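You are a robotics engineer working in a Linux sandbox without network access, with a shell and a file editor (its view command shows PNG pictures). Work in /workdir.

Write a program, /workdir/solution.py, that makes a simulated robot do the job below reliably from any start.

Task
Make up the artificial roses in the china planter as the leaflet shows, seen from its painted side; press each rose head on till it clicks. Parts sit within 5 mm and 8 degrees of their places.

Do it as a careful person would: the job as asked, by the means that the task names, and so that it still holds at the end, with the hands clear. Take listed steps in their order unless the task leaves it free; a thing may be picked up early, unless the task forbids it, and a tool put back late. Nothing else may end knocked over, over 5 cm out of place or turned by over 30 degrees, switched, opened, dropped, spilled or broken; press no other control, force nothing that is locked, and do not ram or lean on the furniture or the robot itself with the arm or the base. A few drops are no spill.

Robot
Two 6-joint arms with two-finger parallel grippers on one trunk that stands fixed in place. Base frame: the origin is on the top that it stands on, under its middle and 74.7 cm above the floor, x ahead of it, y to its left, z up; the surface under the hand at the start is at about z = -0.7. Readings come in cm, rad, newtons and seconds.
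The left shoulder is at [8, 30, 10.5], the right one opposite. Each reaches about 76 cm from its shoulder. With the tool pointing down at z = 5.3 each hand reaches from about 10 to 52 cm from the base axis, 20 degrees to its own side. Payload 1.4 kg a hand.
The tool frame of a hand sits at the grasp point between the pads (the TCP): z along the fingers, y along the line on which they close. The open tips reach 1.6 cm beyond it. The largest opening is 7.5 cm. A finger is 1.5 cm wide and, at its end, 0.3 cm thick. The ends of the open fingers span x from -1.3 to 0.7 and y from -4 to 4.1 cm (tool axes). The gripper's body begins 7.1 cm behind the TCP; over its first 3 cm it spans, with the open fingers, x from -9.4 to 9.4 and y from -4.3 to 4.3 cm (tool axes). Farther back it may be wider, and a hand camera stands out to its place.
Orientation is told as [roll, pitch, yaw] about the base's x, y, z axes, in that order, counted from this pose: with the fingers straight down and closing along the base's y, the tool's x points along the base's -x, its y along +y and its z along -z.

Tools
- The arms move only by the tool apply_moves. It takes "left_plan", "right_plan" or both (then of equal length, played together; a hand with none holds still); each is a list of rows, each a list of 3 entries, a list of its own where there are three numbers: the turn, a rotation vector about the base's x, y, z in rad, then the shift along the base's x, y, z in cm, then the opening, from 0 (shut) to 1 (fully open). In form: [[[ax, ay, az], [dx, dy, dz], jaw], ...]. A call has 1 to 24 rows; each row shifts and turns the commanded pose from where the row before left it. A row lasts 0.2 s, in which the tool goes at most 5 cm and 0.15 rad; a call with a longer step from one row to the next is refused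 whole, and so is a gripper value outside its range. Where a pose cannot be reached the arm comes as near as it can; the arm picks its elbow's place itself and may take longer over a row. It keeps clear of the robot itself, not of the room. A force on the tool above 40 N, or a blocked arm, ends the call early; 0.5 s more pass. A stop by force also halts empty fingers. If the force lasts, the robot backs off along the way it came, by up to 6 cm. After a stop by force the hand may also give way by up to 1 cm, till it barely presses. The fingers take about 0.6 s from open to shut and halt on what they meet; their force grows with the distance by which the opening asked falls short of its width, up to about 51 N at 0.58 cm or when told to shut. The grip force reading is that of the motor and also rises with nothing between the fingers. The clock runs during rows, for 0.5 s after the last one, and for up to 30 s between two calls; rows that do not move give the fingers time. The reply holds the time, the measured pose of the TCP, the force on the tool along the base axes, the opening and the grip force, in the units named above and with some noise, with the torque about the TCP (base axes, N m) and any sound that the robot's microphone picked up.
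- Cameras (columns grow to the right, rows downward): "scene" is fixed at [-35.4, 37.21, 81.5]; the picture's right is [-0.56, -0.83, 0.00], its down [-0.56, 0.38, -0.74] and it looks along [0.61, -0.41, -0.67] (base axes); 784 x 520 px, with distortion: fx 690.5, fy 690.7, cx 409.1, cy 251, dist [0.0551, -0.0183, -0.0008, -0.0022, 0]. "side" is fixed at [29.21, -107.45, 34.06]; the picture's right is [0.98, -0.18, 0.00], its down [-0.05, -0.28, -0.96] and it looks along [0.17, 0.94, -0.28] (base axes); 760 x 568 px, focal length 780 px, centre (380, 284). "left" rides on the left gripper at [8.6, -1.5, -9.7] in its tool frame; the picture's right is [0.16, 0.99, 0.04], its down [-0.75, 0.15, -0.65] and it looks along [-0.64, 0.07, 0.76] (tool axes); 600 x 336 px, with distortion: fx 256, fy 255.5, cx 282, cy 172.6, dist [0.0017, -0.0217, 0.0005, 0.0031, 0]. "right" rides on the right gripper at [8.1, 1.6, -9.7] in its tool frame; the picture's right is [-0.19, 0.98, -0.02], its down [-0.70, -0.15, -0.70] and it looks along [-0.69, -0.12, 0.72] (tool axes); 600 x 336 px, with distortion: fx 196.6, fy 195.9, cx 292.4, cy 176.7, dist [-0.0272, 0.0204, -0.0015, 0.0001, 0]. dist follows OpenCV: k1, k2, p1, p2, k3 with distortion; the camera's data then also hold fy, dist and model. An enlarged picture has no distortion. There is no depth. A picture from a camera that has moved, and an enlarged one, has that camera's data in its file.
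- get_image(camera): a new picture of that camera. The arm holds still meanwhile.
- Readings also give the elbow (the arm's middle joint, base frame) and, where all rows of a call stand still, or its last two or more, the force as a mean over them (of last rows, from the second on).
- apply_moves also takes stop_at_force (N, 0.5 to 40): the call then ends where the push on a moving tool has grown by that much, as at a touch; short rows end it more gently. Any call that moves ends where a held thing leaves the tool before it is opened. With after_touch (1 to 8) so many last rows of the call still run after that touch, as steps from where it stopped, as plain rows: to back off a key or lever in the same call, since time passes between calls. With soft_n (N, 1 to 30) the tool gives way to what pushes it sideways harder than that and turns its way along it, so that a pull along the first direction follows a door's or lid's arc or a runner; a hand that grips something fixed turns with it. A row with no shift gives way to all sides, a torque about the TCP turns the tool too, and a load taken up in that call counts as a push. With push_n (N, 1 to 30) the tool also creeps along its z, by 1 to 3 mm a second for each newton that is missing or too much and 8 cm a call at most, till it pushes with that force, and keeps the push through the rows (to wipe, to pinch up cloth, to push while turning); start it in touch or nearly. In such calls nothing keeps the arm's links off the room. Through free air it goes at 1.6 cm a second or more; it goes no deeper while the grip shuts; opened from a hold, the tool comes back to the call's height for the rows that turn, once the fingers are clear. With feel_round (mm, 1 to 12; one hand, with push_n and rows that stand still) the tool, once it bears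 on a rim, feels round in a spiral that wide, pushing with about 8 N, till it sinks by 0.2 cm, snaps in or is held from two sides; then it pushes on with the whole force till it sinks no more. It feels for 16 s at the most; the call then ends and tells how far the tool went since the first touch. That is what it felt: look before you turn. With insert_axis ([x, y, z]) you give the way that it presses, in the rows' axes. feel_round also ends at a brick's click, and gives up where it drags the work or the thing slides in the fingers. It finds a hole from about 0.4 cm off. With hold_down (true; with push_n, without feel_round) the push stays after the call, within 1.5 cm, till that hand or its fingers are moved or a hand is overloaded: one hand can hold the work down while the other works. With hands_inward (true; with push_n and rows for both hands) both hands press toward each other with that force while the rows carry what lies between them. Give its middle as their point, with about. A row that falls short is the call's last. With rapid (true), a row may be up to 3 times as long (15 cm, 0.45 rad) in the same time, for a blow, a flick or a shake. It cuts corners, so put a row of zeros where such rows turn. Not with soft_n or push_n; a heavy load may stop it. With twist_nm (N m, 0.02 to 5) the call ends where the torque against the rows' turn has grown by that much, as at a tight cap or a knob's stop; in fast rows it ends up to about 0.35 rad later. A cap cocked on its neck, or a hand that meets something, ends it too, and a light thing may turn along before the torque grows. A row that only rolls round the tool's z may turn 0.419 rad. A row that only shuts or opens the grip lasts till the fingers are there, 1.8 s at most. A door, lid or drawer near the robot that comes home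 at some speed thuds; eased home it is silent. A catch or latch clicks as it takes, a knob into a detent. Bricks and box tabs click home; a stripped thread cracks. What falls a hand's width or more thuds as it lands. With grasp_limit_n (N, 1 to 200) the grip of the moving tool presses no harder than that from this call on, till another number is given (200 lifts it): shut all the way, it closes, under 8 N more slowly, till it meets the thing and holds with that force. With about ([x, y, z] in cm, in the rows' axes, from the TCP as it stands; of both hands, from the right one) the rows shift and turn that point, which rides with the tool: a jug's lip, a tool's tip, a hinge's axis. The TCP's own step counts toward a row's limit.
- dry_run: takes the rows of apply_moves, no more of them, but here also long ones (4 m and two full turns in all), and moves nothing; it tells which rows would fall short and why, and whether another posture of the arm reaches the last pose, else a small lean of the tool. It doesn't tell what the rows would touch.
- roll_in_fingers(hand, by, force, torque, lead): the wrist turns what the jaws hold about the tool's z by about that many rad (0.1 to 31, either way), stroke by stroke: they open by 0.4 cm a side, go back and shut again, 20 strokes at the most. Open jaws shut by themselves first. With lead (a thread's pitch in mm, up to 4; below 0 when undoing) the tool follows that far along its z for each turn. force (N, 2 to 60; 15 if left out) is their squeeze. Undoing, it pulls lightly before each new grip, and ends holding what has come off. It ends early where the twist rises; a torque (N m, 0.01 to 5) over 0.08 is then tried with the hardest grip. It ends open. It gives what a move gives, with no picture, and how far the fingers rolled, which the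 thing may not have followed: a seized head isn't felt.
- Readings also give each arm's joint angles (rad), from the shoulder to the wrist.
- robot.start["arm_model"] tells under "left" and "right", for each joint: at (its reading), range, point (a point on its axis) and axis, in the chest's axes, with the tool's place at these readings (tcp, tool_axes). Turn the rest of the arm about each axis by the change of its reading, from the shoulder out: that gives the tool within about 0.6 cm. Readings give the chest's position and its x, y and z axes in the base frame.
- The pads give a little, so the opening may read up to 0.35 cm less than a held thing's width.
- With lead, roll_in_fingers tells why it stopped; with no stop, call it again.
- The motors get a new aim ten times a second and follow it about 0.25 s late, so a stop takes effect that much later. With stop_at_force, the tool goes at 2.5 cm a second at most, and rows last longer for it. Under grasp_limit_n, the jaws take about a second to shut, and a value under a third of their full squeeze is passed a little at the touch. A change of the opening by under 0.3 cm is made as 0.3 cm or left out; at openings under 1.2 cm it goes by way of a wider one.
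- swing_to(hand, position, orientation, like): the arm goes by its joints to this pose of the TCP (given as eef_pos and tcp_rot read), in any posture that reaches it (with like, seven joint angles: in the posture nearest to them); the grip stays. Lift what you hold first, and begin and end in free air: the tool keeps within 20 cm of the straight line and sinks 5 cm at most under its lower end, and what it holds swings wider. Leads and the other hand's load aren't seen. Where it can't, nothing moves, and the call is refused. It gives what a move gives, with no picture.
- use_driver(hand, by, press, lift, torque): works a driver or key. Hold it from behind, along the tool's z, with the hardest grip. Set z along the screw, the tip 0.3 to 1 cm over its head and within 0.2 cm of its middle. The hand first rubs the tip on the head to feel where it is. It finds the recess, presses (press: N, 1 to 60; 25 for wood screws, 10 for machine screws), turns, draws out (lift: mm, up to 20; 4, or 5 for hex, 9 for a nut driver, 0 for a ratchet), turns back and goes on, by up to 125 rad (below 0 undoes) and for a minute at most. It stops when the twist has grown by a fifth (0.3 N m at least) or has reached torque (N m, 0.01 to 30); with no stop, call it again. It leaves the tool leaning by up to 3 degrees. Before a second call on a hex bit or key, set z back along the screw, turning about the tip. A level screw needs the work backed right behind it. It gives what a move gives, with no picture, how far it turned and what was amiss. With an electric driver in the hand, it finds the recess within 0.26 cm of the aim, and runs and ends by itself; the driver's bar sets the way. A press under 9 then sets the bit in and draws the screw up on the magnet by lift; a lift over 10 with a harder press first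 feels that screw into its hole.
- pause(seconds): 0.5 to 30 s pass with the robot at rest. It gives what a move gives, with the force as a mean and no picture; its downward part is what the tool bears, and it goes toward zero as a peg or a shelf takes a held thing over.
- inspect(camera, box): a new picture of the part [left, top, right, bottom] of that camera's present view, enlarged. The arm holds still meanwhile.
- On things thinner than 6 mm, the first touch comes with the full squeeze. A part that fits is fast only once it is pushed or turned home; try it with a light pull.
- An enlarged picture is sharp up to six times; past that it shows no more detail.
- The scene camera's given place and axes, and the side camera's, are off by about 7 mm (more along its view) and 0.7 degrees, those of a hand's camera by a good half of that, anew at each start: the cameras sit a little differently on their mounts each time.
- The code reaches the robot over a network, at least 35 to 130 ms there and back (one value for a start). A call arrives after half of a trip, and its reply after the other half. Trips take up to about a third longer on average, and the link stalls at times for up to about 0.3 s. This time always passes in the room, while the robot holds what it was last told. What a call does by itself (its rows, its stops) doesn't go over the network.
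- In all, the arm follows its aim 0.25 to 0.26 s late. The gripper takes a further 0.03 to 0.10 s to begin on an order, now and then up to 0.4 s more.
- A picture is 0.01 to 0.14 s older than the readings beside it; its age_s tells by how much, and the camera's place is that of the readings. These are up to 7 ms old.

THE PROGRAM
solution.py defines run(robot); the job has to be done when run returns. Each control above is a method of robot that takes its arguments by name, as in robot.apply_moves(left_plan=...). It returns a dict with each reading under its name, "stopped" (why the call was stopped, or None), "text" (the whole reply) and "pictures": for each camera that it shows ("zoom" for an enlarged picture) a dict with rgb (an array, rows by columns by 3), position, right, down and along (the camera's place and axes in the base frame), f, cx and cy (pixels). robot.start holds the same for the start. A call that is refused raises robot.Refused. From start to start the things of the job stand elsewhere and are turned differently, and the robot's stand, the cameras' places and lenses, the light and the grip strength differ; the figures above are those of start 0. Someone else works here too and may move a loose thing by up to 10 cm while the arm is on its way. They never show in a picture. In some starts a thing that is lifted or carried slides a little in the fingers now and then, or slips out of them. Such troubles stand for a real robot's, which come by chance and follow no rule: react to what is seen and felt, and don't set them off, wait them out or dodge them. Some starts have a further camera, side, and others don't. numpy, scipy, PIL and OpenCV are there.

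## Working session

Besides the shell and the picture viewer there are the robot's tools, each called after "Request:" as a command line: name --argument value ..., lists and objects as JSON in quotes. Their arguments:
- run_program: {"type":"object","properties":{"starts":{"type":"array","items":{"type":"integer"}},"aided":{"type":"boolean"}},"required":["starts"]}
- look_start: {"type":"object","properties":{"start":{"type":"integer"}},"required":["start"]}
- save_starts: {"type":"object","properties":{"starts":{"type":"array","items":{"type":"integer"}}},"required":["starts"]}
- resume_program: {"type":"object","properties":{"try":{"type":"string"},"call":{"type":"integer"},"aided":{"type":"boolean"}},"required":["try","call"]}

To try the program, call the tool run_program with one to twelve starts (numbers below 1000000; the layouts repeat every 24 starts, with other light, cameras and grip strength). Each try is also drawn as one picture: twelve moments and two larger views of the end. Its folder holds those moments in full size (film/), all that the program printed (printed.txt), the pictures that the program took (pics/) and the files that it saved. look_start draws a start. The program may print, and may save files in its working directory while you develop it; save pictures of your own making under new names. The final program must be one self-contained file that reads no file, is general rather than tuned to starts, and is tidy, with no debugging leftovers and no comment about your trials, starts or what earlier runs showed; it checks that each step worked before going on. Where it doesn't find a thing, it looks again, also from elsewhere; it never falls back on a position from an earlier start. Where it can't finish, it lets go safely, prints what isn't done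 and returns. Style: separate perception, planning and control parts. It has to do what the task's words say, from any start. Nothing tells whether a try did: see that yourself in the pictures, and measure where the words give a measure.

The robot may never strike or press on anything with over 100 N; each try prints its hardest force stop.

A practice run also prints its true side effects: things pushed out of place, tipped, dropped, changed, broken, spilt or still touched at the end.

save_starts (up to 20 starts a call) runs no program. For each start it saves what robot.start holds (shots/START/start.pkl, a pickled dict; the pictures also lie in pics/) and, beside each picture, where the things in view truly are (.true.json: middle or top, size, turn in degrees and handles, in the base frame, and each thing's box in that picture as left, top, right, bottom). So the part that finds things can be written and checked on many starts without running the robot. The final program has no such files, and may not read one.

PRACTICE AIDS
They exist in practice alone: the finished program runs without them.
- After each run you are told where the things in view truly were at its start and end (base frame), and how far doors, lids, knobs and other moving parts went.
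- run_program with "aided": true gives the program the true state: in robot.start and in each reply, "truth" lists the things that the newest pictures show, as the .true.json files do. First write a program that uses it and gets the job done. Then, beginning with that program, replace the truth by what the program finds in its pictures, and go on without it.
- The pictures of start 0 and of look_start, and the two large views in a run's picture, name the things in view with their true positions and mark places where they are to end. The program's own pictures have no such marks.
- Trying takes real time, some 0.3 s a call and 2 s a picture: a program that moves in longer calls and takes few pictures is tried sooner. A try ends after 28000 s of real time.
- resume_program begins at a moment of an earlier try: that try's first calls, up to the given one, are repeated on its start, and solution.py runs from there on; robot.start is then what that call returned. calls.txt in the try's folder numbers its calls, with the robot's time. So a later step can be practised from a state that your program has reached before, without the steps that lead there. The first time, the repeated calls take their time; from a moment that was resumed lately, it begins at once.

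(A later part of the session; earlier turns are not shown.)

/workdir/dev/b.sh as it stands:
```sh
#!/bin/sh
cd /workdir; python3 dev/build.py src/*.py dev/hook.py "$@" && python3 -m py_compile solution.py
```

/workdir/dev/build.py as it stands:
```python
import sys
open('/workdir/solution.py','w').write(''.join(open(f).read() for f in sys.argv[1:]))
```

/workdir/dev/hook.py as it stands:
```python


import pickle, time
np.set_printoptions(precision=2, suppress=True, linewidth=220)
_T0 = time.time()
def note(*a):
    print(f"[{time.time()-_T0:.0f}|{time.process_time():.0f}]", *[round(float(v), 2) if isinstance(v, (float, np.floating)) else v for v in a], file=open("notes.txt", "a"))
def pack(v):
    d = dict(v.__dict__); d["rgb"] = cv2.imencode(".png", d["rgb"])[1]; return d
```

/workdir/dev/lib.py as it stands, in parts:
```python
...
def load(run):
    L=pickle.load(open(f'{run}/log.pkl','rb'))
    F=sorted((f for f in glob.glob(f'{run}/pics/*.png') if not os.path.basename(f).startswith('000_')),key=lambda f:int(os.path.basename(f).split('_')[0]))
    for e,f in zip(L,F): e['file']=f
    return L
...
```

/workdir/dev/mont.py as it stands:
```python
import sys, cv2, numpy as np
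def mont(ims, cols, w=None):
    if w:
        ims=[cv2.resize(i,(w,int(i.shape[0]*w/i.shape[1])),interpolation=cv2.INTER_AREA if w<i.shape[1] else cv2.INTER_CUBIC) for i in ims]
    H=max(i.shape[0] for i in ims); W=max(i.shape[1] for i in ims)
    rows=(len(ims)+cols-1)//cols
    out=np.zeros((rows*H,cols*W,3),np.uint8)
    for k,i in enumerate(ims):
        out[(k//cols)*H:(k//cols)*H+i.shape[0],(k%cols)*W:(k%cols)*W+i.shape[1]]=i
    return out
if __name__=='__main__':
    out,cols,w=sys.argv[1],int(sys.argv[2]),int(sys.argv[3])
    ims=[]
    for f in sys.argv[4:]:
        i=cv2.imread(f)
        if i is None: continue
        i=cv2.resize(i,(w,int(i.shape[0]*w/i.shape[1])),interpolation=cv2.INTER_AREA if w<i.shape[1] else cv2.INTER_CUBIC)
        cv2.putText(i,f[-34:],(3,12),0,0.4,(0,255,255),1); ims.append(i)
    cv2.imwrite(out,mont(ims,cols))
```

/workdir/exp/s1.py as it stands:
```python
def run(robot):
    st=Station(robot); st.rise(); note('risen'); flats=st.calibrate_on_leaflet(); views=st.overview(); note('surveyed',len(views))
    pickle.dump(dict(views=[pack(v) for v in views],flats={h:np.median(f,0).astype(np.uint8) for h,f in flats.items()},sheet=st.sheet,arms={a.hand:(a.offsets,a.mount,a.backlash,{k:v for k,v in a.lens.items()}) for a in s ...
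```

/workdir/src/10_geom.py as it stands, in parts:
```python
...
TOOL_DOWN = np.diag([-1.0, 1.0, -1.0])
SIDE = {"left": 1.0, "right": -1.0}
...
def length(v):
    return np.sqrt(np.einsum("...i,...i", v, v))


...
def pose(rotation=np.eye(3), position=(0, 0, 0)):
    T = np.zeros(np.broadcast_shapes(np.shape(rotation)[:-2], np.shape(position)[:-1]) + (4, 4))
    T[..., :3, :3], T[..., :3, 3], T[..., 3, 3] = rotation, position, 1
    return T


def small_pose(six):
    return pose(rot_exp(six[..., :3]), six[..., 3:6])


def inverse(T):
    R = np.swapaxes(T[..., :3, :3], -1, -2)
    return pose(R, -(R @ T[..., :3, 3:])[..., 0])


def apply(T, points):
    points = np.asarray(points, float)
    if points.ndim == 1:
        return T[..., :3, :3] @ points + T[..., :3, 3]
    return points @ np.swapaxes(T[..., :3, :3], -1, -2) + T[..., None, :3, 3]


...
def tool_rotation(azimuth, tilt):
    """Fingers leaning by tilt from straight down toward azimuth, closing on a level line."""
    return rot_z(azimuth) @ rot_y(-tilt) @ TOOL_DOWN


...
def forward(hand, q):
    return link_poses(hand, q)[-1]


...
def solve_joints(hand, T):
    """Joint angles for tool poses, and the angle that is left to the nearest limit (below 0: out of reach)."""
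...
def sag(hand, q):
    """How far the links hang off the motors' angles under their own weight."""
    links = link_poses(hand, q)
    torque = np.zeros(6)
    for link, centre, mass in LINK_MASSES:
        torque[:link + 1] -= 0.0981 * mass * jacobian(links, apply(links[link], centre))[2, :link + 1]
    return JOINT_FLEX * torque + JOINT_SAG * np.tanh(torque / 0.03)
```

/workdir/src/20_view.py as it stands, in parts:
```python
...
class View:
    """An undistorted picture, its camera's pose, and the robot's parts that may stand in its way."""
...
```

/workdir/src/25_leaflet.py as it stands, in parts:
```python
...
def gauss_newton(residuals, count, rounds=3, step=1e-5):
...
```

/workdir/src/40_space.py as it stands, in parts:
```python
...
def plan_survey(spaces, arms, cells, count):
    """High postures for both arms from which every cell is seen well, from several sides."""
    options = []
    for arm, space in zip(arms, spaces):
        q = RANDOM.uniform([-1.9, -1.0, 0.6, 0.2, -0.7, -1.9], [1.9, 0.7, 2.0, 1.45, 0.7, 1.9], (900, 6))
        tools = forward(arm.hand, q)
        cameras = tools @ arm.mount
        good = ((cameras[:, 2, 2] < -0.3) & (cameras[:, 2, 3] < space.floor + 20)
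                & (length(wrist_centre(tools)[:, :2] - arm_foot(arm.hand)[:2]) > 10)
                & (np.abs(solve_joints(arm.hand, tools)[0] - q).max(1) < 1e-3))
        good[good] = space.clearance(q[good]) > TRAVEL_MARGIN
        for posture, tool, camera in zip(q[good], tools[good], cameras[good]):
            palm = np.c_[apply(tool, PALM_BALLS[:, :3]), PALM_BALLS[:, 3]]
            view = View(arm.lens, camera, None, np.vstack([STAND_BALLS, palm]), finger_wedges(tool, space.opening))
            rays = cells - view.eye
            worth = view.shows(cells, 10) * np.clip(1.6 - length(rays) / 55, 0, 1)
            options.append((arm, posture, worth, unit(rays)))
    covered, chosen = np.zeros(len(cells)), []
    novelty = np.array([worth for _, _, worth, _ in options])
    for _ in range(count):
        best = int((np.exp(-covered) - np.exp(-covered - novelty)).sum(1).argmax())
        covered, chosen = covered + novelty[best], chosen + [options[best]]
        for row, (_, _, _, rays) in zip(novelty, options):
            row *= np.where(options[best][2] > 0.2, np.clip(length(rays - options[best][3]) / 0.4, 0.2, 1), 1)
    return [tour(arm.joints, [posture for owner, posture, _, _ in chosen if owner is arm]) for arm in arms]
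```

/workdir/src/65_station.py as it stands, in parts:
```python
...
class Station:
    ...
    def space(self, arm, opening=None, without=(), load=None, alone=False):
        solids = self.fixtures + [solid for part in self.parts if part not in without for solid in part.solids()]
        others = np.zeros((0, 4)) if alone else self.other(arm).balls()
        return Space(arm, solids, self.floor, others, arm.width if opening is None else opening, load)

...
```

```bash
cd /workdir && cat runs/023_start0/notes.txt; cat > dev/L.py <<'EOF'
import sys,pickle,json,glob,os,time
sys.path.insert(0,'/workdir/dev'); os.chdir('/workdir')
from mont import mont
for _f in sorted(glob.glob('/workdir/src/*.py')): exec(compile(open(_f).read(),_f,'exec'))
np.set_printoptions(precision=2,suppress=True,linewidth=220)
def note(*a): print(*[round(float(v),2) if isinstance(v,(float,np.floating)) else v for v in a])
def unpack(d):
    v=View.__new__(View); v.__dict__.update(d); v.rgb=cv2.imdecode(d['rgb'],1); return v
def loadlog(run):
    D=pickle.load(open(f'runs/{run}/log.pkl','rb')); D['views']=[unpack(d) for d in D['views']]; return D
def save(ims,cols,f='/tmp/m.png'): cv2.imwrite(f,mont([np.ascontiguousarray(i[...,::-1]) for i in ims],cols))
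def truth(s):
    th={}
    for f in glob.glob(f'shots/{s}/pics/*.true.json'):
        for t in json.load(open(f))['things']: th[(t['name'],tuple(t['centre']))]=t
    return list(th.values())
EOF
python3 -c "
exec(open('dev/L.py').read())
D=loadlog('023_start0'); save([v.rgb[::-1,::-1] for v in D['views']],3)"
```

```text
[2|1] risen
[55|4] calibrated left 9 [ 4.74  8.25 -4.15  7.13 -2.66 12.2 ] 1.87 [0.31 0.34 0.02]
[55|4] calibrated right 9 [  3.75   3.67  -1.34  -9.96   3.21 -24.08] 2.19 [ 0.01 -0.02 -0.07]
[55|4] sheet [65.66 -8.75 12.4 ] 43.54 0.45
[99|5] surveyed 12
```

View /tmp/m.png

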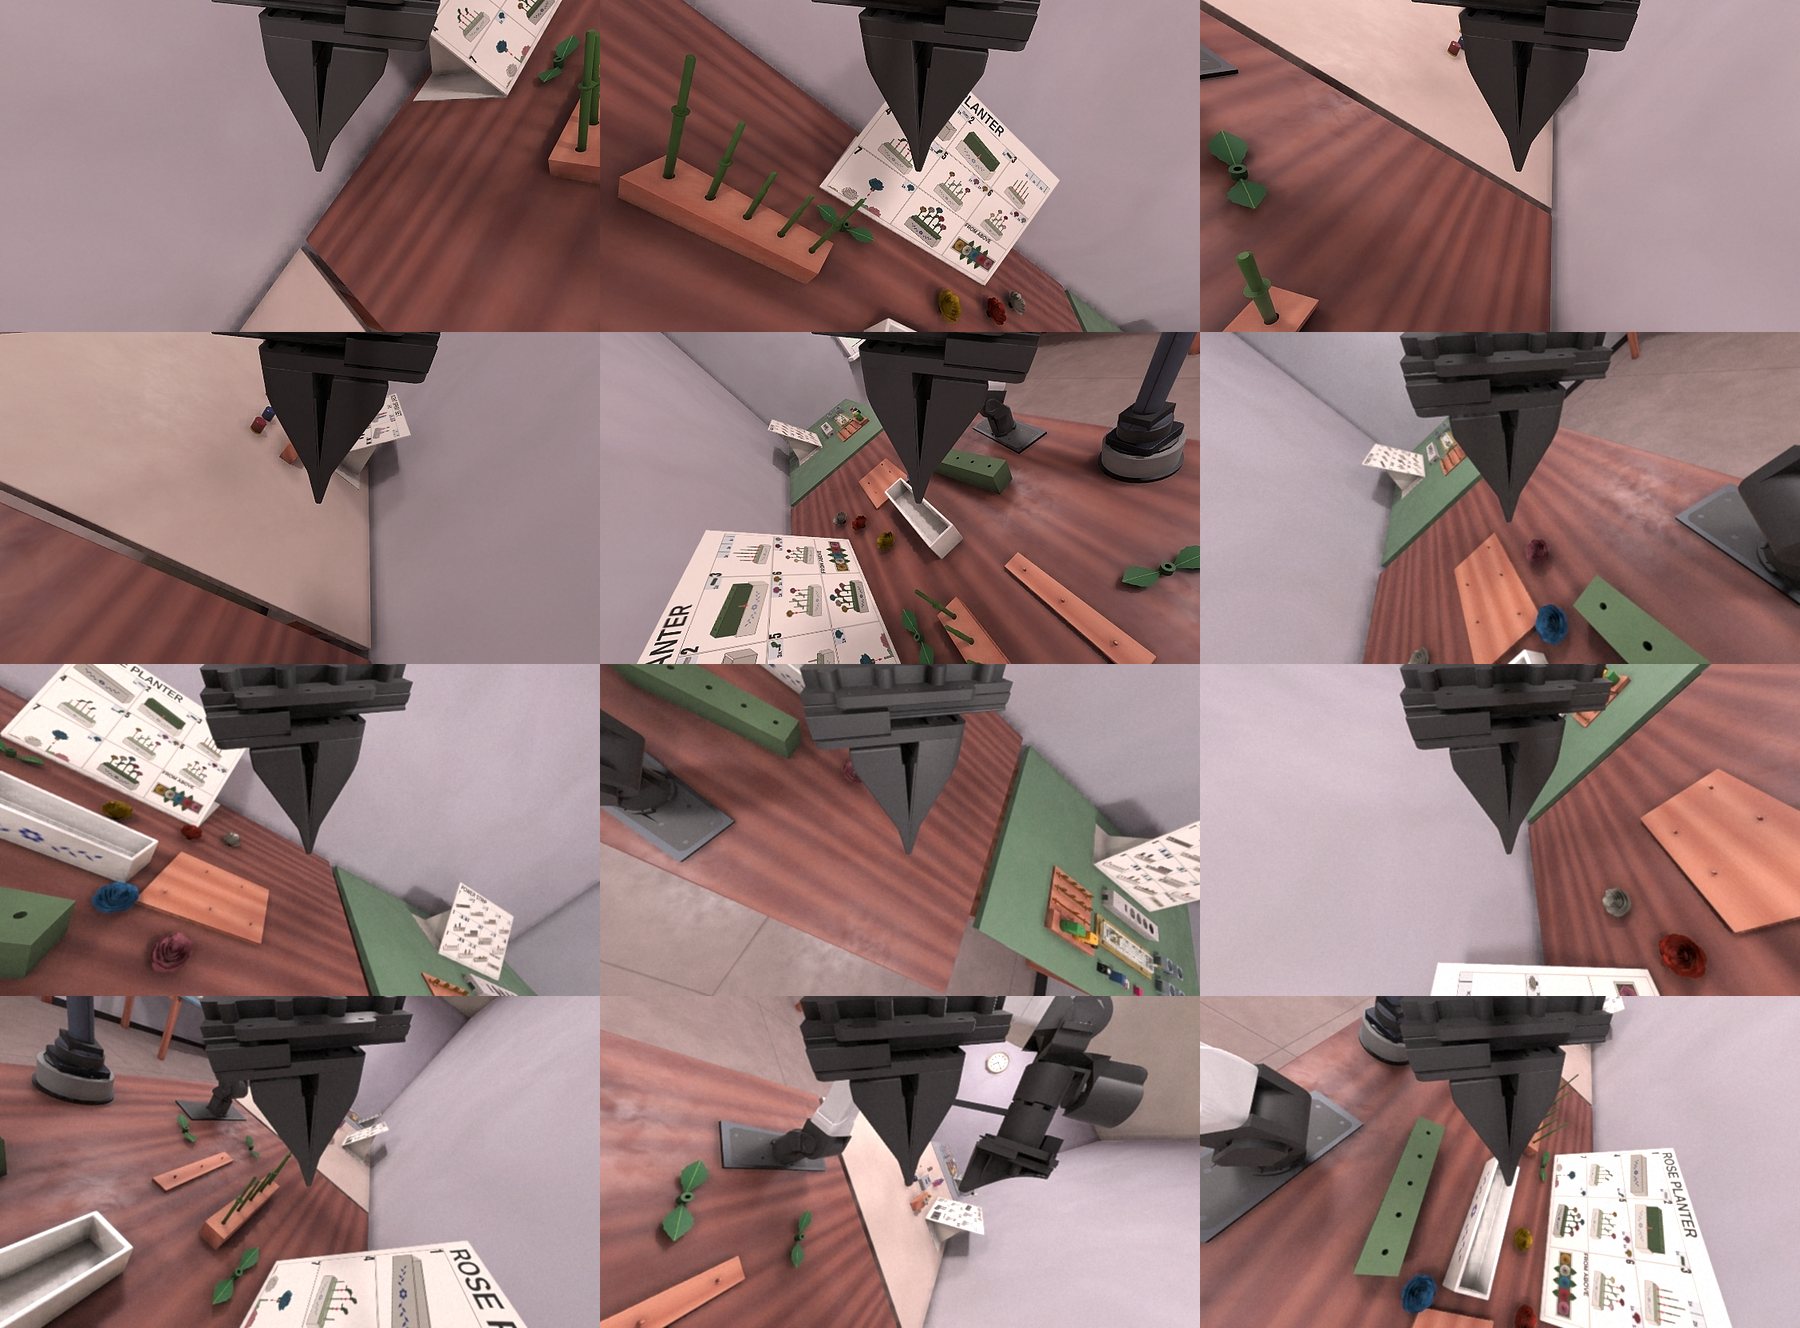

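```bash
cd /workdir && python3 - <<'EOF'
exec(open('dev/L.py').read())
D=loadlog('023_start0'); M=[e for e in pickle.load(open('runs/006_start0/m.pkl','rb')) if e['cam'] in SIDE and e['m'] is not None]
out=[]
for e in M:
    h=e['cam']; r=e['r']; T=pose(Rotation.from_euler('xyz',r[h+'_tcp_rot']).as_matrix()@TOOL_DOWN,r[h+'_eef_pos']); q=solve_joints(h,T)[0]
    off,mount,bl,_=D['arms'][h]; C=forward(h,q+off+sag(h,q))@mount; E=e['E'].copy(); out.append((h,T[:3,3],C,E))
def res(x):
    R=[]
    for h,p,C,E in out:
        E=E.copy(); E[:3,3]*=1+x[6]; S=out[0][2]@out[0][3]@small_pose(x[:6]); Ct=S@inverse(E); R.append(apply(Ct,[0,0,13])-apply(C,[0,0,13]))
    return np.array(R)
x=gauss_newton(lambda x:res(x).ravel(),7); R=res(x); print(x[6],R.std(0))
for h in SIDE:
  for lo,hi in((0,15),(15,24),(24,60)):
    m=np.array([o[0]==h and lo<=o[1][2]<hi for o in out]); 
    if m.any(): print(h,lo,m.sum(),R[m].mean(0),R[m].std(0))
old={'right':[3.4,-1.6,10.3,-16.2,3.7,-16.7],'left':[2.5,8.1,-0.8,5.2,-3.2,20.8]}
for h in SIDE:
  for p in([25,25,3],[45,0,3],[60,40,3],[40,10,20]):
    q=solve_joints(h,pose(tool_rotation(0,.7),np.array(p)*[1,SIDE[h],1]))[0]
    print(h,p,(forward(h,q+D['arms'][h][0])-forward(h,q+np.array(old[h])/1000))[:3,3])
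EOF
```

```text
0.005769773885297797 [0.09 0.07 0.08]
left 15 1 [ 0.02 -0.06 -0.21] [0. 0. 0.]
left 24 41 [-0.02 -0.02 -0.01] [0.07 0.06 0.06]
right 15 26 [-0.05  0.02 -0.05] [0.05 0.05 0.05]
right 24 16 [0.12 0.03 0.11] [0.11 0.09 0.06]
left [25, 25, 3] [ 0.05 -0.02  0.09]
left [45, 0, 3] [0.1  0.   0.08]
left [60, 40, 3] [0.03 0.08 0.09]
left [40, 10, 20] [0.05 0.02 0.09]
right [25, 25, 3] [0.12 0.03 0.26]
right [45, 0, 3] [0.11 0.11 0.08]
right [60, 40, 3] [ 0.16 -0.04  0.07]
right [40, 10, 20] [0.08 0.05 0.14]
```

```bash
cd /workdir && python3 - <<'EOF'
s=open('src/40_space.py').read()
s=s.replace("good = ((cameras[:, 2, 2] < -0.3) & (cameras[:, 2, 3] < space.floor + 20)","good = ((cameras[:, 2, 2] < -0.3) & (cameras[:, 2, 3] < space.floor + 20) & (length(tools[:, :2, 3]) < 56)")
open('src/40_space.py','w').write(s)
EOF
dev/b.sh exp/s1.py
```

```text
(no output)
```

Request:
run_program --starts '[1,2,3,4,5,6,7,8,9,10,11,13]' --aided true

```text
start 1: the program ran to its end; ended at 130 s after 76 calls; force stops 0; side effects: none; picture: runs/024_start1/film.png
truly, at the start (base frame, cm): china planter middle [40.8, -10.1, 2.9], turned 99.0 degrees; stem block middle [22.2, -16.3, 3.1], turned -89.0 degrees; short flower stem middle [45.5, 20.7, 6.6], turned -92.0 degrees; medium flower stem middle [45.1, 7.9, 8.3], turned -92.0 degrees; leaf pair middle [28.5, 31.4, 0.9], turned 156.0 degrees; long flower stem middle [45.3, 25.0, 10.0], turned -92.0 degrees; leaf pair middle [24.2, 0.5, 0.9], turned 91.0 degrees; medium flower stem middle [45.3, 16.5, 8.3], turned -92.0 degrees; leaf pair middle [12.5, 0.8, 0.9], turned -179.0 degrees; short flower stem middle [45.2, 12.2, 6.6], turned -92.0 degrees; yellow rose head middle [12.1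, -42.8, 1.7], turned -178.0 degrees; white rose head middle [36.1, -30.8, 1.7], turned -56.0 degrees; blue rose head middle [18.9, -35.2, 1.7], turned 160.0 degrees; red rose head middle [50.5, -33.0, 1.7], turned 24.0 degrees; pink rose head middle [36.7, -43.0, 2.7], turned -128.0 degrees; rose planter leaflet middle [66.2, -18.4, 13.4], turned -92.0 degrees
truly, at the end (base frame, cm): china planter middle [40.8, -10.1, 2.9], turned 99.0 degrees; stem block middle [22.2, -16.3, 3.1], turned -89.0 degrees; short flower stem middle [45.5, 20.7, 6.6], turned -92.0 degrees; medium flower stem middle [45.1, 7.9, 8.3], turned -92.0 degrees; leaf pair middle [28.5, 31.4, 0.9], turned 156.0 degrees; long flower stem middle [45.3, 25.0, 10.0], turned -92.0 degrees; leaf pair middle [24.2, 0.5, 0.9], turned 91.0 degrees; medium flower stem middle [45.3, 16.5, 8.3], turned -92.0 degrees; leaf pair middle [12.5, 0.8, 0.9], turned -179.0 degrees; short flower stem middle [45.2, 12.2, 6.6], turned -92.0 degrees; yellow rose head middle [12.1, -42.8, 1.7], turned -178.0 degrees; white rose head middle [36.1, -30.8, 1.7], turned -56.0 degrees; blue rose head middle [18.9, -35.2, 1.7], turned 160.0 degrees; red rose head middle [50.5, -33.0, 1.7], turned 24.0 degrees; pink rose head middle [36.7, -43.0, 2.7], turned -128.0 degrees

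start 2: the program ran to its end; ended at 128 s after 77 calls; force stops 0; side effects: none; picture: runs/024_start2/film.png
truly, at the start (base frame, cm): china planter middle [36.4, -1.9, 2.6], turned -97.0 degrees; stem block middle [20.1, -16.9, 2.7], turned -118.0 degrees; short flower stem middle [43.2, 9.7, 5.9], turned -90.0 degrees; medium flower stem middle [43.2, 21.5, 7.5], turned -90.0 degrees; leaf pair middle [48.6, 8.9, 0.7], turned -15.0 degrees; long flower stem middle [42.9, 25.4, 9.1], turned -90.0 degrees; leaf pair middle [18.4, 14.2, 0.7], turned -142.0 degrees; medium flower stem middle [43.2, 13.6, 7.5], turned -90.0 degrees; leaf pair middle [26.0, 36.9, 0.7], turned -82.0 degrees; short flower stem middle [43.2, 17.5, 5.9], turned -90.0 degrees; blue rose head middle [39.5, -49.5, 2.4], turned -38.0 degrees; yellow rose head middle [15.3, -36.6, 1.5], turned -121.0 degrees; white rose head middle [44.7, -28.2, 1.5], turned -9.0 degrees; red rose head middle [34.7, -35.7, 2.4], turned -149.0 degrees; pink rose head middle [46.7, -59.8, 1.5], turned -97.0 degrees; rose planter leaflet middle [64.1, -8.9, 13.6], turned -91.0 degrees
truly, at the end (base frame, cm): china planter middle [36.4, -1.9, 2.6], turned -97.0 degrees; stem block middle [20.1, -16.9, 2.7], turned -118.0 degrees; short flower stem middle [43.2, 9.7, 5.9], turned -90.0 degrees; medium flower stem middle [43.2, 21.5, 7.5], turned -90.0 degrees; leaf pair middle [48.6, 8.9, 0.7], turned -15.0 degrees; long flower stem middle [42.9, 25.4, 9.1], turned -90.0 degrees; leaf pair middle [18.4, 14.2, 0.7], turned -142.0 degrees; medium flower stem middle [43.2, 13.6, 7.5], turned -90.0 degrees; leaf pair middle [26.0, 36.9, 0.7], turned -82.0 degrees; short flower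 stem middle [43.2, 17.5, 5.9], turned -90.0 degrees; blue rose head middle [39.5, -49.5, 2.4], turned -38.0 degrees; yellow rose head middle [15.3, -36.6, 1.5], turned -121.0 degrees; white rose head middle [44.7, -28.2, 1.5], turned -9.0 degrees; red rose head middle [34.7, -35.7, 2.4], turned -149.0 degrees; pink rose head middle [46.7, -59.8, 1.5], turned -97.0 degrees

start 3: the program ran to its end; ended at 140 s after 78 calls; force stops 0; side effects: none; picture: runs/024_start3/film.png
truly, at the start (base frame, cm): china planter middle [40.7, -20.7, 2.5], turned -82.0 degrees; stem block middle [26.8, -23.5, 2.7], turned 82.0 degrees; short flower stem middle [37.9, 15.5, 6.3], turned -77.0 degrees; medium flower stem middle [39.8, 6.7, 8.1], turned -77.0 degrees; leaf pair middle [18.9, -6.4, 0.4], turned -80.0 degrees; long flower stem middle [36.6, 19.8, 9.9], turned -77.0 degrees; leaf pair middle [21.5, 25.2, 0.4], turned -69.0 degrees; medium flower stem middle [40.8, 2.4, 8.1], turned -77.0 degrees; leaf pair middle [49.7, -10.3, 0.4], turned -153.0 degrees; short flower stem middle [38.8, 11.1, 6.3], turned -77.0 degrees; blue rose head middle [48.3, -40.1, 2.3], turned -7.0 degrees; pink rose head middle [23.3, -41.8, 1.2], turned -22.0 degrees; red rose head middle [31.0, -66.0, 1.2], turned 122.0 degrees; yellow rose head middle [65.9, -42.6, 1.2], turned 86.0 degrees; white rose head middle [27.1, -53.4, 1.2], turned 47.0 degrees
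truly, at the end (base frame, cm): china planter middle [40.7, -20.7, 2.5], turned -82.0 degrees; stem block middle [26.8, -23.5, 2.7], turned 82.0 degrees; short flower stem middle [37.9, 15.5, 6.3], turned -77.0 degrees; medium flower stem middle [39.8, 6.7, 8.1], turned -77.0 degrees; leaf pair middle [18.9, -6.4, 0.4], turned -80.0 degrees; long flower stem middle [36.6, 19.8, 9.9], turned -77.0 degrees; leaf pair middle [21.5, 25.2, 0.4], turned -69.0 degrees; medium flower stem middle [40.8, 2.4, 8.1], turned -77.0 degrees; leaf pair middle [49.7, -10.3, 0.4], turned -153.0 degrees; short flower stem middle [38.8, 11.1, 6.3], turned -77.0 degrees; blue rose head middle [48.3, -40.1, 2.3], turned -7.0 degrees; pink rose head middle [23.3, -41.8, 1.2], turned -22.0 degrees; red rose head middle [31.0, -66.0, 1.2], turned 122.0 degrees; yellow rose head middle [65.9, -42.6, 1.2], turned 86.0 degrees; white rose head middle [27.1, -53.4, 1.2], turned 47.0 degrees

start 4: the program ran to its end; ended at 134 s after 78 calls; force stops 0; side effects: none; picture: runs/024_start4/film.png
truly, at the start (base frame, cm): china planter middle [30.8, 10.6, 2.0], turned -79.0 degrees; stem block middle [21.6, 4.6, 2.2], turned 95.0 degrees; short flower stem middle [31.7, 30.6, 5.5], turned -78.0 degrees; medium flower stem middle [29.1, 42.5, 7.1], turned -78.0 degrees; leaf pair middle [-1.1, 8.7, 0.1], turned -66.0 degrees; long flower stem middle [28.0, 46.4, 8.7], turned -78.0 degrees; leaf pair middle [15.3, 53.8, 0.1], turned 152.0 degrees; medium flower stem middle [30.8, 34.6, 7.1], turned -78.0 degrees; leaf pair middle [21.0, 41.6, 0.1], turned 122.0 degrees; short flower stem middle [30.0, 38.5, 5.5], turned -78.0 degrees; yellow rose head middle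 [43.1, -2.5, 0.9], turned -171.0 degrees; blue rose head middle [20.9, -34.2, 0.9], turned 159.0 degrees; red rose head middle [40.1, 18.4, 0.9], turned 102.0 degrees; white rose head middle [18.2, -23.1, 0.9], turned -131.0 degrees; pink rose head middle [37.4, -16.2, 1.9], turned -169.0 degrees
truly, at the end (base frame, cm): china planter middle [30.8, 10.6, 2.0], turned -79.0 degrees; stem block middle [21.6, 4.6, 2.2], turned 95.0 degrees; short flower stem middle [31.7, 30.6, 5.5], turned -78.0 degrees; medium flower stem middle [29.1, 42.5, 7.1], turned -78.0 degrees; leaf pair middle [-1.1, 8.7, 0.1], turned -66.0 degrees; long flower stem middle [28.0, 46.4, 8.7], turned -78.0 degrees; leaf pair middle [15.3, 53.8, 0.1], turned 152.0 degrees; medium flower stem middle [30.8, 34.6, 7.1], turned -78.0 degrees; leaf pair middle [21.0, 41.6, 0.1], turned 122.0 degrees; short flower stem middle [30.0, 38.5, 5.5], turned -78.0 degrees; yellow rose head middle [43.1, -2.5, 0.9], turned -171.0 degrees; blue rose head middle [20.9, -34.2, 0.9], turned 159.0 degrees; red rose head middle [40.1, 18.4, 0.9], turned 102.0 degrees; white rose head middle [18.2, -23.1, 0.9], turned -131.0 degrees; pink rose head middle [37.4, -16.2, 1.9], turned -169.0 degrees; rose planter leaflet middle [57.0, 19.5, 12.6], turned -80.0 degrees

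start 5: the program ran to its end; ended at 133 s after 78 calls; force stops 0; side effects: none; picture: runs/024_start5/film.png
truly, at the start (base frame, cm): china planter middle [37.8, -24.8, 2.0], turned -93.0 degrees; stem block middle [17.5, -21.3, 2.2], turned -86.0 degrees; short flower stem middle [41.7, 12.5, 5.5], turned -90.0 degrees; medium flower stem middle [41.8, 0.4, 7.1], turned -90.0 degrees; leaf pair middle [35.0, 7.4, 0.1], turned 166.0 degrees; long flower stem middle [41.4, 16.6, 8.8], turned -90.0 degrees; leaf pair middle [25.3, -6.2, 0.1], turned -101.0 degrees; medium flower stem middle [41.7, 8.3, 7.1], turned -90.0 degrees; leaf pair middle [18.5, 3.2, 0.1], turned 104.0 degrees; short flower stem middle [41.8, 4.4, 5.5], turned -90.0 degrees; yellow rose head middle [9.7, -52.1, 0.9], turned -131.0 degrees; white rose head middle [55.7, -62.5, 0.9], turned 150.0 degrees; blue rose head middle [51.6, -52.2, 0.9], turned 117.0 degrees; red rose head middle [29.5, -67.0, 0.9], turned -169.0 degrees; pink rose head middle [47.0, -30.3, 0.9], turned 33.0 degrees; rose planter leaflet middle [63.3, -20.7, 13.5], turned -92.0 degrees
truly, at the end (base frame, cm): china planter middle [37.8, -24.8, 2.0], turned -93.0 degrees; stem block middle [17.5, -21.3, 2.2], turned -86.0 degrees; short flower stem middle [41.7, 12.5, 5.5], turned -90.0 degrees; medium flower stem middle [41.8, 0.4, 7.1], turned -90.0 degrees; leaf pair middle [35.0, 7.4, 0.1], turned 166.0 degrees; long flower stem middle [41.4, 16.6, 8.8], turned -90.0 degrees; leaf pair middle [25.3, -6.2, 0.1], turned -101.0 degrees; medium flower stem middle [41.7, 8.3, 7.1], turned -90.0 degrees; leaf pair middle [18.5, 3.2, 0.1], turned 104.0 degrees; short flower stem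 middle [41.8, 4.4, 5.5], turned -90.0 degrees; yellow rose head middle [9.7, -52.1, 0.9], turned -131.0 degrees; white rose head middle [55.7, -62.5, 0.9], turned 150.0 degrees; blue rose head middle [51.6, -52.2, 0.9], turned 117.0 degrees; red rose head middle [29.5, -67.0, 0.9], turned -169.0 degrees; pink rose head middle [47.0, -30.3, 0.9], turned 33.0 degrees

start 6: the program ran to its end; ended at 131 s after 76 calls; force stops 0; side effects: none; picture: runs/024_start6/film.png
truly, at the start (base frame, cm): china planter middle [39.4, 4.2, 2.1], turned -109.0 degrees; stem block middle [23.0, 4.7, 2.3], turned -130.0 degrees; short flower stem middle [47.2, 38.2, 5.9], turned -94.0 degrees; medium flower stem middle [46.2, 25.0, 7.7], turned -94.0 degrees; leaf pair middle [20.6, 29.6, 0.0], turned 81.0 degrees; long flower stem middle [47.2, 42.7, 9.4], turned -94.0 degrees; leaf pair middle [17.4, 39.9, 0.0], turned -99.0 degrees; medium flower stem middle [46.8, 33.8, 7.7], turned -94.0 degrees; leaf pair middle [32.9, 55.1, 0.0], turned 65.0 degrees; short flower stem middle [46.5, 29.4, 5.9], turned -94.0 degrees; blue rose head middle [48.0, -14.7, 0.9], turned 160.0 degrees; yellow rose head middle [47.8, -5.3, 0.9], turned -48.0 degrees; white rose head middle [21.9, -16.2, 0.9], turned -134.0 degrees; red rose head middle [30.7, -30.2, 1.9], turned 96.0 degrees; pink rose head middle [30.7, -36.9, 1.9], turned 130.0 degrees; rose planter leaflet middle [66.8, 3.3, 11.8], turned -89.0 degrees
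truly, at the end (base frame, cm): china planter middle [39.4, 4.2, 2.1], turned -109.0 degrees; stem block middle [23.0, 4.7, 2.3], turned -130.0 degrees; short flower stem middle [47.2, 38.2, 5.9], turned -94.0 degrees; medium flower stem middle [46.2, 25.0, 7.7], turned -94.0 degrees; leaf pair middle [20.6, 29.6, 0.0], turned 81.0 degrees; long flower stem middle [47.2, 42.7, 9.4], turned -94.0 degrees; leaf pair middle [17.4, 39.9, 0.0], turned -99.0 degrees; medium flower stem middle [46.8, 33.8, 7.7], turned -94.0 degrees; leaf pair middle [32.9, 55.1, 0.0], turned 65.0 degrees; short flower stem middle [46.5, 29.4, 5.9], turned -94.0 degrees; blue rose head middle [48.0, -14.7, 0.9], turned 160.0 degrees; yellow rose head middle [47.8, -5.3, 0.9], turned -48.0 degrees; white rose head middle [21.9, -16.2, 0.9], turned -134.0 degrees; red rose head middle [30.7, -30.2, 1.9], turned 96.0 degrees; pink rose head middle [30.7, -36.9, 1.9], turned 130.0 degrees

start 7: the program ran to its end; ended at 130 s after 76 calls; force stops 0; side effects: none; picture: runs/024_start7/film.png
truly, at the start (base frame, cm): china planter middle [39.2, 7.6, 2.7], turned -71.0 degrees; stem block middle [20.3, 23.4, 2.9], turned 87.0 degrees; short flower stem middle [40.6, 36.4, 6.2], turned -90.0 degrees; medium flower stem middle [40.6, 23.8, 7.8], turned -90.0 degrees; leaf pair middle [55.6, 42.2, 0.8], turned 152.0 degrees; long flower stem middle [40.3, 40.4, 9.5], turned -90.0 degrees; leaf pair middle [29.9, 49.7, 0.8], turned -36.0 degrees; medium flower stem middle [40.6, 32.3, 7.8], turned -90.0 degrees; leaf pair middle [53.3, 30.3, 0.8], turned -104.0 degrees; short flower stem middle [40.6, 28.2, 6.2], turned -90.0 degrees; blue rose head middle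 [17.4, -21.1, 1.6], turned 87.0 degrees; yellow rose head middle [43.8, -21.5, 1.6], turned -128.0 degrees; white rose head middle [33.1, -46.3, 1.6], turned -34.0 degrees; red rose head middle [47.9, -37.0, 1.6], turned 173.0 degrees; pink rose head middle [17.3, -28.3, 1.6], turned -20.0 degrees; rose planter leaflet middle [60.7, 2.7, 12.8], turned -82.0 degrees
truly, at the end (base frame, cm): china planter middle [39.2, 7.6, 2.7], turned -71.0 degrees; stem block middle [20.3, 23.4, 2.9], turned 87.0 degrees; short flower stem middle [40.6, 36.4, 6.2], turned -90.0 degrees; medium flower stem middle [40.6, 23.8, 7.8], turned -90.0 degrees; leaf pair middle [55.6, 42.2, 0.8], turned 152.0 degrees; long flower stem middle [40.3, 40.4, 9.5], turned -90.0 degrees; leaf pair middle [29.9, 49.7, 0.8], turned -36.0 degrees; medium flower stem middle [40.6, 32.3, 7.8], turned -90.0 degrees; leaf pair middle [53.3, 30.3, 0.8], turned -104.0 degrees; short flower stem middle [40.6, 28.2, 6.2], turned -90.0 degrees; blue rose head middle [17.4, -21.1, 1.6], turned 87.0 degrees; yellow rose head middle [43.8, -21.5, 1.6], turned -128.0 degrees; white rose head middle [33.1, -46.3, 1.6], turned -34.0 degrees; red rose head middle [47.9, -37.0, 1.6], turned 173.0 degrees; pink rose head middle [17.3, -28.3, 1.6], turned -20.0 degrees

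start 8: the program ran to its end; ended at 125 s after 76 calls; force stops 0; side effects: none; picture: runs/024_start8/film.png
truly, at the start (base frame, cm): china planter middle [29.3, 5.0, 1.8], turned -118.0 degrees; stem block middle [23.8, 22.6, 2.0], turned 59.0 degrees; short flower stem middle [53.3, 29.7, 5.1], turned -121.0 degrees; medium flower stem middle [49.3, 23.1, 6.7], turned -121.0 degrees; leaf pair middle [36.6, 25.2, 0.0], turned 177.0 degrees; long flower stem middle [57.1, 36.5, 8.3], turned -121.0 degrees; leaf pair middle [69.6, 32.9, 0.0], turned 169.0 degrees; medium flower stem middle [55.4, 33.0, 6.7], turned -121.0 degrees; leaf pair middle [27.1, 48.2, 0.0], turned 177.0 degrees; short flower stem middle [51.3, 26.4, 5.1], turned -121.0 degrees; yellow rose head middle [18.7, -21.2, 1.7], turned 91.0 degrees; red rose head middle [44.6, 5.9, 0.7], turned -32.0 degrees; white rose head middle [35.2, -7.5, 0.7], turned 11.0 degrees; pink rose head middle [41.9, -24.5, 0.7], turned 113.0 degrees; blue rose head middle [-0.5, -10.9, 0.7], turned 116.0 degrees; rose planter leaflet middle [59.8, -2.0, 13.1], turned -123.0 degrees
truly, at the end (base frame, cm): china planter middle [29.3, 5.0, 1.8], turned -118.0 degrees; stem block middle [23.8, 22.6, 2.0], turned 59.0 degrees; short flower stem middle [53.3, 29.7, 5.1], turned -121.0 degrees; medium flower stem middle [49.3, 23.1, 6.7], turned -121.0 degrees; leaf pair middle [36.6, 25.2, 0.0], turned 177.0 degrees; long flower stem middle [57.1, 36.5, 8.3], turned -121.0 degrees; leaf pair middle [69.6, 32.9, 0.0], turned 169.0 degrees; medium flower stem middle [55.4, 33.0, 6.7], turned -121.0 degrees; leaf pair middle [27.1, 48.2, 0.0], turned 177.0 degrees; short flower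 stem middle [51.3, 26.4, 5.1], turned -121.0 degrees; yellow rose head middle [18.7, -21.2, 1.7], turned 91.0 degrees; red rose head middle [44.6, 5.9, 0.7], turned -32.0 degrees; white rose head middle [35.2, -7.5, 0.7], turned 11.0 degrees; pink rose head middle [41.9, -24.5, 0.7], turned 113.0 degrees; blue rose head middle [-0.5, -10.9, 0.7], turned 116.0 degrees

start 9: the program ran to its end; ended at 131 s after 77 calls; force stops 0; side effects: none; picture: runs/024_start9/film.png
truly, at the start (base frame, cm): china planter middle [48.2, 18.9, 2.3], turned -89.0 degrees; stem block middle [31.2, 24.0, 2.5], turned 79.0 degrees; short flower stem middle [50.7, 55.2, 6.0], turned -96.0 degrees; medium flower stem middle [49.7, 46.7, 7.7], turned -96.0 degrees; leaf pair middle [41.6, 64.2, 0.3], turned -73.0 degrees; long flower stem middle [50.8, 59.4, 9.4], turned -96.0 degrees; leaf pair middle [14.4, 41.2, 0.3], turned -133.0 degrees; medium flower stem middle [50.2, 50.9, 7.7], turned -96.0 degrees; leaf pair middle [35.3, 46.4, 1.3], turned -92.0 degrees; short flower stem middle [49.2, 42.5, 6.0], turned -96.0 degrees; blue rose head middle [49.6, -8.0, 1.2], turned 128.0 degrees; pink rose head middle [39.5, -3.3, 2.2], turned -100.0 degrees; red rose head middle [35.7, -29.4, 1.2], turned -8.0 degrees; yellow rose head middle [41.1, -16.3, 2.2], turned 134.0 degrees; white rose head middle [25.2, -3.0, 1.2], turned -59.0 degrees
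truly, at the end (base frame, cm): china planter middle [48.2, 18.9, 2.3], turned -89.0 degrees; stem block middle [31.2, 24.0, 2.5], turned 79.0 degrees; short flower stem middle [50.7, 55.2, 6.0], turned -96.0 degrees; medium flower stem middle [49.7, 46.7, 7.7], turned -96.0 degrees; leaf pair middle [41.6, 64.2, 0.3], turned -73.0 degrees; long flower stem middle [50.8, 59.4, 9.4], turned -96.0 degrees; leaf pair middle [14.4, 41.2, 0.3], turned -133.0 degrees; medium flower stem middle [50.2, 50.9, 7.7], turned -96.0 degrees; leaf pair middle [35.3, 46.4, 1.3], turned -92.0 degrees; short flower stem middle [49.2, 42.5, 6.0], turned -96.0 degrees; blue rose head middle [49.6, -8.0, 1.2], turned 128.0 degrees; pink rose head middle [39.5, -3.3, 2.2], turned -100.0 degrees; red rose head middle [35.7, -29.4, 1.2], turned -8.0 degrees; yellow rose head middle [41.1, -16.3, 2.2], turned 134.0 degrees; white rose head middle [25.2, -3.0, 1.2], turned -59.0 degrees

start 10: the program ran to its end; ended at 128 s after 77 calls; force stops 0; side effects: none; picture: runs/024_start10/film.png
truly, at the start (base frame, cm): china planter middle [43.8, -1.7, 2.9], turned 84.0 degrees; stem block middle [16.8, -11.4, 3.1], turned 90.0 degrees; short flower stem middle [43.2, 30.4, 6.7], turned -95.0 degrees; medium flower stem middle [42.5, 21.7, 8.4], turned -95.0 degrees; leaf pair middle [49.2, 20.4, 0.9], turned -27.0 degrees; long flower stem middle [43.3, 34.8, 10.2], turned -95.0 degrees; leaf pair middle [31.3, 35.2, 1.9], turned 78.0 degrees; medium flower stem middle [42.9, 26.0, 8.4], turned -95.0 degrees; leaf pair middle [30.3, 3.8, 0.9], turned -90.0 degrees; short flower stem middle [42.2, 17.3, 6.7], turned -95.0 degrees; blue rose head middle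 [39.5, -47.6, 1.7], turned -32.0 degrees; pink rose head middle [31.9, -33.1, 2.8], turned -162.0 degrees; red rose head middle [27.5, -39.5, 2.8], turned 31.0 degrees; yellow rose head middle [29.9, -3.7, 1.7], turned -20.0 degrees; white rose head middle [46.0, -35.1, 1.7], turned -61.0 degrees; rose planter leaflet middle [62.9, -4.6, 12.9], turned -92.0 degrees
truly, at the end (base frame, cm): china planter middle [43.8, -1.7, 2.9], turned 84.0 degrees; stem block middle [16.8, -11.4, 3.1], turned 90.0 degrees; short flower stem middle [43.2, 30.4, 6.7], turned -95.0 degrees; medium flower stem middle [42.5, 21.7, 8.4], turned -95.0 degrees; leaf pair middle [49.2, 20.4, 0.9], turned -27.0 degrees; long flower stem middle [43.3, 34.8, 10.2], turned -95.0 degrees; leaf pair middle [31.3, 35.2, 1.9], turned 78.0 degrees; medium flower stem middle [42.9, 26.0, 8.4], turned -95.0 degrees; leaf pair middle [30.3, 3.8, 0.9], turned -90.0 degrees; short flower stem middle [42.2, 17.3, 6.7], turned -95.0 degrees; blue rose head middle [39.5, -47.6, 1.7], turned -32.0 degrees; pink rose head middle [31.9, -33.1, 2.8], turned -162.0 degrees; red rose head middle [27.5, -39.5, 2.8], turned 31.0 degrees; yellow rose head middle [29.9, -3.7, 1.7], turned -20.0 degrees; white rose head middle [46.0, -35.1, 1.7], turned -61.0 degrees

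start 11: the program ran to its end; ended at 127 s after 75 calls; force stops 0; side effects: none; picture: runs/024_start11/film.png
truly, at the start (base frame, cm): china planter middle [34.5, -10.6, 2.4], turned -94.0 degrees; stem block middle [18.5, -9.7, 2.6], turned -87.0 degrees; short flower stem middle [44.3, 25.0, 6.1], turned -96.0 degrees; medium flower stem middle [43.4, 16.3, 7.9], turned -96.0 degrees; leaf pair middle [26.8, 37.9, 0.4], turned 104.0 degrees; long flower stem middle [44.5, 29.3, 9.6], turned -96.0 degrees; leaf pair middle [28.8, 10.9, 0.4], turned 27.0 degrees; medium flower stem middle [42.9, 12.0, 7.9], turned -96.0 degrees; leaf pair middle [46.5, 2.7, 0.4], turned 167.0 degrees; short flower stem middle [43.9, 20.6, 6.1], turned -96.0 degrees; yellow rose head middle [15.9, -35.0, 1.2], turned 125.0 degrees; white rose head middle [45.7, -36.4, 1.2], turned -86.0 degrees; blue rose head middle [32.1, -38.9, 2.2], turned 144.0 degrees; red rose head middle [34.7, -30.3, 2.2], turned 80.0 degrees; pink rose head middle [25.7, -59.9, 1.2], turned 117.0 degrees; rose planter leaflet middle [62.5, -9.9, 12.7], turned -98.0 degrees
truly, at the end (base frame, cm): china planter middle [34.5, -10.6, 2.4], turned -94.0 degrees; stem block middle [18.5, -9.7, 2.6], turned -87.0 degrees; short flower stem middle [44.3, 25.0, 6.1], turned -96.0 degrees; medium flower stem middle [43.4, 16.3, 7.9], turned -96.0 degrees; leaf pair middle [26.8, 37.9, 0.4], turned 104.0 degrees; long flower stem middle [44.5, 29.3, 9.6], turned -96.0 degrees; leaf pair middle [28.8, 10.9, 0.4], turned 27.0 degrees; medium flower stem middle [42.9, 12.0, 7.9], turned -96.0 degrees; leaf pair middle [46.5, 2.7, 0.4], turned 167.0 degrees; short flower stem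 middle [43.9, 20.6, 6.1], turned -96.0 degrees; yellow rose head middle [15.9, -35.0, 1.2], turned 125.0 degrees; white rose head middle [45.7, -36.4, 1.2], turned -86.0 degrees; blue rose head middle [32.1, -38.9, 2.2], turned 144.0 degrees; red rose head middle [34.7, -30.3, 2.2], turned 80.0 degrees; pink rose head middle [25.7, -59.9, 1.2], turned 117.0 degrees

start 13: the program ran to its end; ended at 127 s after 76 calls; force stops 0; side effects: none; picture: runs/024_start13/film.png
truly, at the start (base frame, cm): china planter middle [34.7, 10.6, 2.7], turned -42.0 degrees; stem block middle [12.4, 5.9, 2.9], turned 108.0 degrees; short flower stem middle [34.1, 31.6, 6.6], turned -76.0 degrees; medium flower stem middle [30.9, 44.6, 8.4], turned -76.0 degrees; leaf pair middle [31.7, 57.7, 0.7], turned -18.0 degrees; long flower stem middle [30.4, 48.7, 10.2], turned -66.0 degrees; leaf pair middle [37.6, 35.0, 0.6], turned -168.0 degrees; medium flower stem middle [33.0, 35.9, 8.4], turned -76.0 degrees; leaf pair middle [18.3, 40.7, 1.7], turned 28.0 degrees; short flower stem middle [32.0, 40.3, 6.6], turned -76.0 degrees; blue rose head middle [55.5, -8.0, 1.5], turned 158.0 degrees; yellow rose head middle [42.3, -40.0, 1.5], turned 80.0 degrees; white rose head middle [36.3, -14.0, 2.5], turned -89.0 degrees; red rose head middle [23.3, -21.8, 1.5], turned -98.0 degrees; pink rose head middle [52.4, -32.0, 1.5], turned 68.0 degrees
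truly, at the end (base frame, cm): china planter middle [34.7, 10.6, 2.7], turned -42.0 degrees; stem block middle [12.4, 5.9, 2.9], turned 108.0 degrees; short flower stem middle [34.1, 31.6, 6.6], turned -76.0 degrees; medium flower stem middle [30.9, 44.6, 8.4], turned -76.0 degrees; leaf pair middle [31.7, 57.7, 0.7], turned -18.0 degrees; long flower stem middle [30.4, 48.7, 10.2], turned -66.0 degrees; leaf pair middle [37.6, 35.0, 0.6], turned -168.0 degrees; medium flower stem middle [33.0, 35.9, 8.4], turned -76.0 degrees; leaf pair middle [18.3, 40.7, 1.7], turned 28.0 degrees; short flower stem middle [32.0, 40.3, 6.6], turned -76.0 degrees; blue rose head middle [55.5, -8.0, 1.5], turned 158.0 degrees; yellow rose head middle [42.3, -40.0, 1.5], turned 80.0 degrees; white rose head middle [36.3, -14.0, 2.5], turned -89.0 degrees; red rose head middle [23.3, -21.8, 1.5], turned -98.0 degrees; pink rose head middle [52.4, -32.0, 1.5], turned 68.0 degrees; rose planter leaflet middle [57.9, 22.1, 13.7], turned -82.0 degrees
```

```bash
cd /workdir; for d in runs/024_*; do echo $d; tail -n 4 $d/notes.txt; done
```

```text
runs/024_start1
[58|4] calibrated left 9 [ 14.97   6.83   1.34   9.32   6.72 -47.32] 2.58 [-0.16 -0.03  0.29]
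[59|4] calibrated right 9 [ 11.43   2.2    4.81 -29.11  -2.47  34.93] 1.9 [ 0.2  -0.21 -0.03]
[59|4] sheet [ 64.28 -17.6   12.66] 42.4 0.48
[105|4] surveyed 12
runs/024_start10
[58|4] calibrated left 9 [17.05  0.62  5.53 62.77 16.12  8.11] 1.43 [-0.15 -0.   -0.31]
[58|4] calibrated right 9 [ 11.15   6.8   -6.46  22.05  -7.7  -54.4 ] 2.76 [-0.18 -0.31  0.22]
[58|4] sheet [59.88 -3.93 12.47] 40.48 0.62
[101|4] surveyed 12
runs/024_start11
[61|4] calibrated left 9 [-31.17  -2.72  -5.2  -14.94 -10.11  37.44] 1.46 [-0.6   0.31  0.3 ]
[61|4] calibrated right 9 [-33.77   1.1    5.39  47.01 -27.68  16.72] 2.35 [ 0.43 -0.12 -0.3 ]
[61|4] sheet [ 59.64 -10.96  12.42] 42.06 0.73
[102|4] surveyed 12
runs/024_start13
[58|4] calibrated left 9 [46.31  7.24 -0.73 74.79 21.46 14.93] 1.78 [-0.23  0.03  0.04]
[58|4] calibrated right 9 [ 39.11  -4.94  -0.51 -40.37 -14.95  -1.94] 1.53 [ 0.3   0.55 -0.68]
[58|4] sheet [54.07 23.88 13.38] 44.11 0.91
[105|4] surveyed 12
runs/024_start2
[58|4] calibrated left 9 [-17.73   1.98  -6.11  12.7   -5.78 -29.44] 2.44 [-0.51 -0.1   0.17]
[58|4] calibrated right 9 [-21.08  -0.15   7.9   50.99  -7.25  13.23] 2.25 [-0.15 -0.4   0.37]
[58|4] sheet [60.97 -9.75 13.16] 42.98 0.5
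[103|4] surveyed 12
runs/024_start3
[60|4] calibrated left 9 [ 21.68   8.95 -11.18  -7.26  29.96  14.31] 2.49 [-0.42  0.18  0.4 ]
[60|4] calibrated right 9 [ 15.73  11.99 -18.5  -35.93  20.76 -22.7 ] 1.66 [-0.03 -0.11  0.17]
[60|4] sheet [ 65.89 -12.91  12.72] 43.96 0.78
[109|4] surveyed 12
runs/024_start4
[60|4] calibrated left 9 [  7.43  -3.52   5.88  -4.53  -4.07 -10.05] 2.41 [-0.06  0.39 -0.54]
[60|4] calibrated right 9 [  3.43   1.88  -1.83 -17.81 -15.08  60.6 ] 2.01 [0.46 0.14 0.08]
[60|4] sheet [54.8  19.53 12.28] 41.61 0.47
[109|4] surveyed 12
runs/024_start5
[60|4] calibrated left 9 [50.29 -4.38 12.75 37.9  -2.07  0.18] 2.56 [-0.22  0.33  0.46]
[60|4] calibrated right 9 [ 45.04  -2.14  -6.68 -75.73   3.66  -7.25] 1.29 [-0.19 -0.1   0.42]
[60|4] sheet [ 62.39 -17.98  13.24] 45.12 0.86
[105|4] surveyed 12
runs/024_start6
[60|4] calibrated left 9 [ 10.86  11.76  -5.39 -14.38 -24.09  49.6 ] 2.9 [ 0.06 -0.21  0.41]
[60|4] calibrated right 9 [ 23.24   9.43  -6.54 -52.34  12.46  19.72] 2.39 [-0.12 -0.37  0.22]
[60|4] sheet [65.59  4.52 10.87] 40.48 0.65
[104|4] surveyed 12
runs/024_start7
[62|4] calibrated left 9 [ 10.35   3.3   -7.26   4.82 -17.89  36.17] 2.12 [ 0.37  0.45 -0.21]
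[62|4] calibrated right 9 [  3.77  -2.18   1.21 -37.48 -41.19  -3.15] 1.83 [-0.23 -0.6  -0.16]
[62|4] sheet [58.97  3.49 12.3 ] 40.68 0.63
[103|4] surveyed 12
runs/024_start8
[61|4] calibrated left 9 [-15.46  13.96 -12.14 -68.81   9.22  -2.35] 2.1 [-0.64  0.46  0.69]
[61|4] calibrated right 9 [ -7.01   5.77  -2.9  -30.69  33.37   8.84] 1.85 [ 0.73  0.24 -0.33]
[61|4] sheet [59.5  -1.42 12.32] 42.71 0.81
[105|4] surveyed 12
runs/024_start9
[62|4] calibrated left 9 [-18.21   6.25 -16.87 -28.97 -10.29  28.44] 2.1 [-0.64  0.05 -0.09]
[62|4] calibrated right 9 [-14.79  -9.71  13.02  -9.45   7.21  69.16] 2.07 [ 0.17  0.27 -0.43]
[62|4] sheet [68.04 11.92 11.73] 40.68 0.86
[104|4] surveyed 12
```

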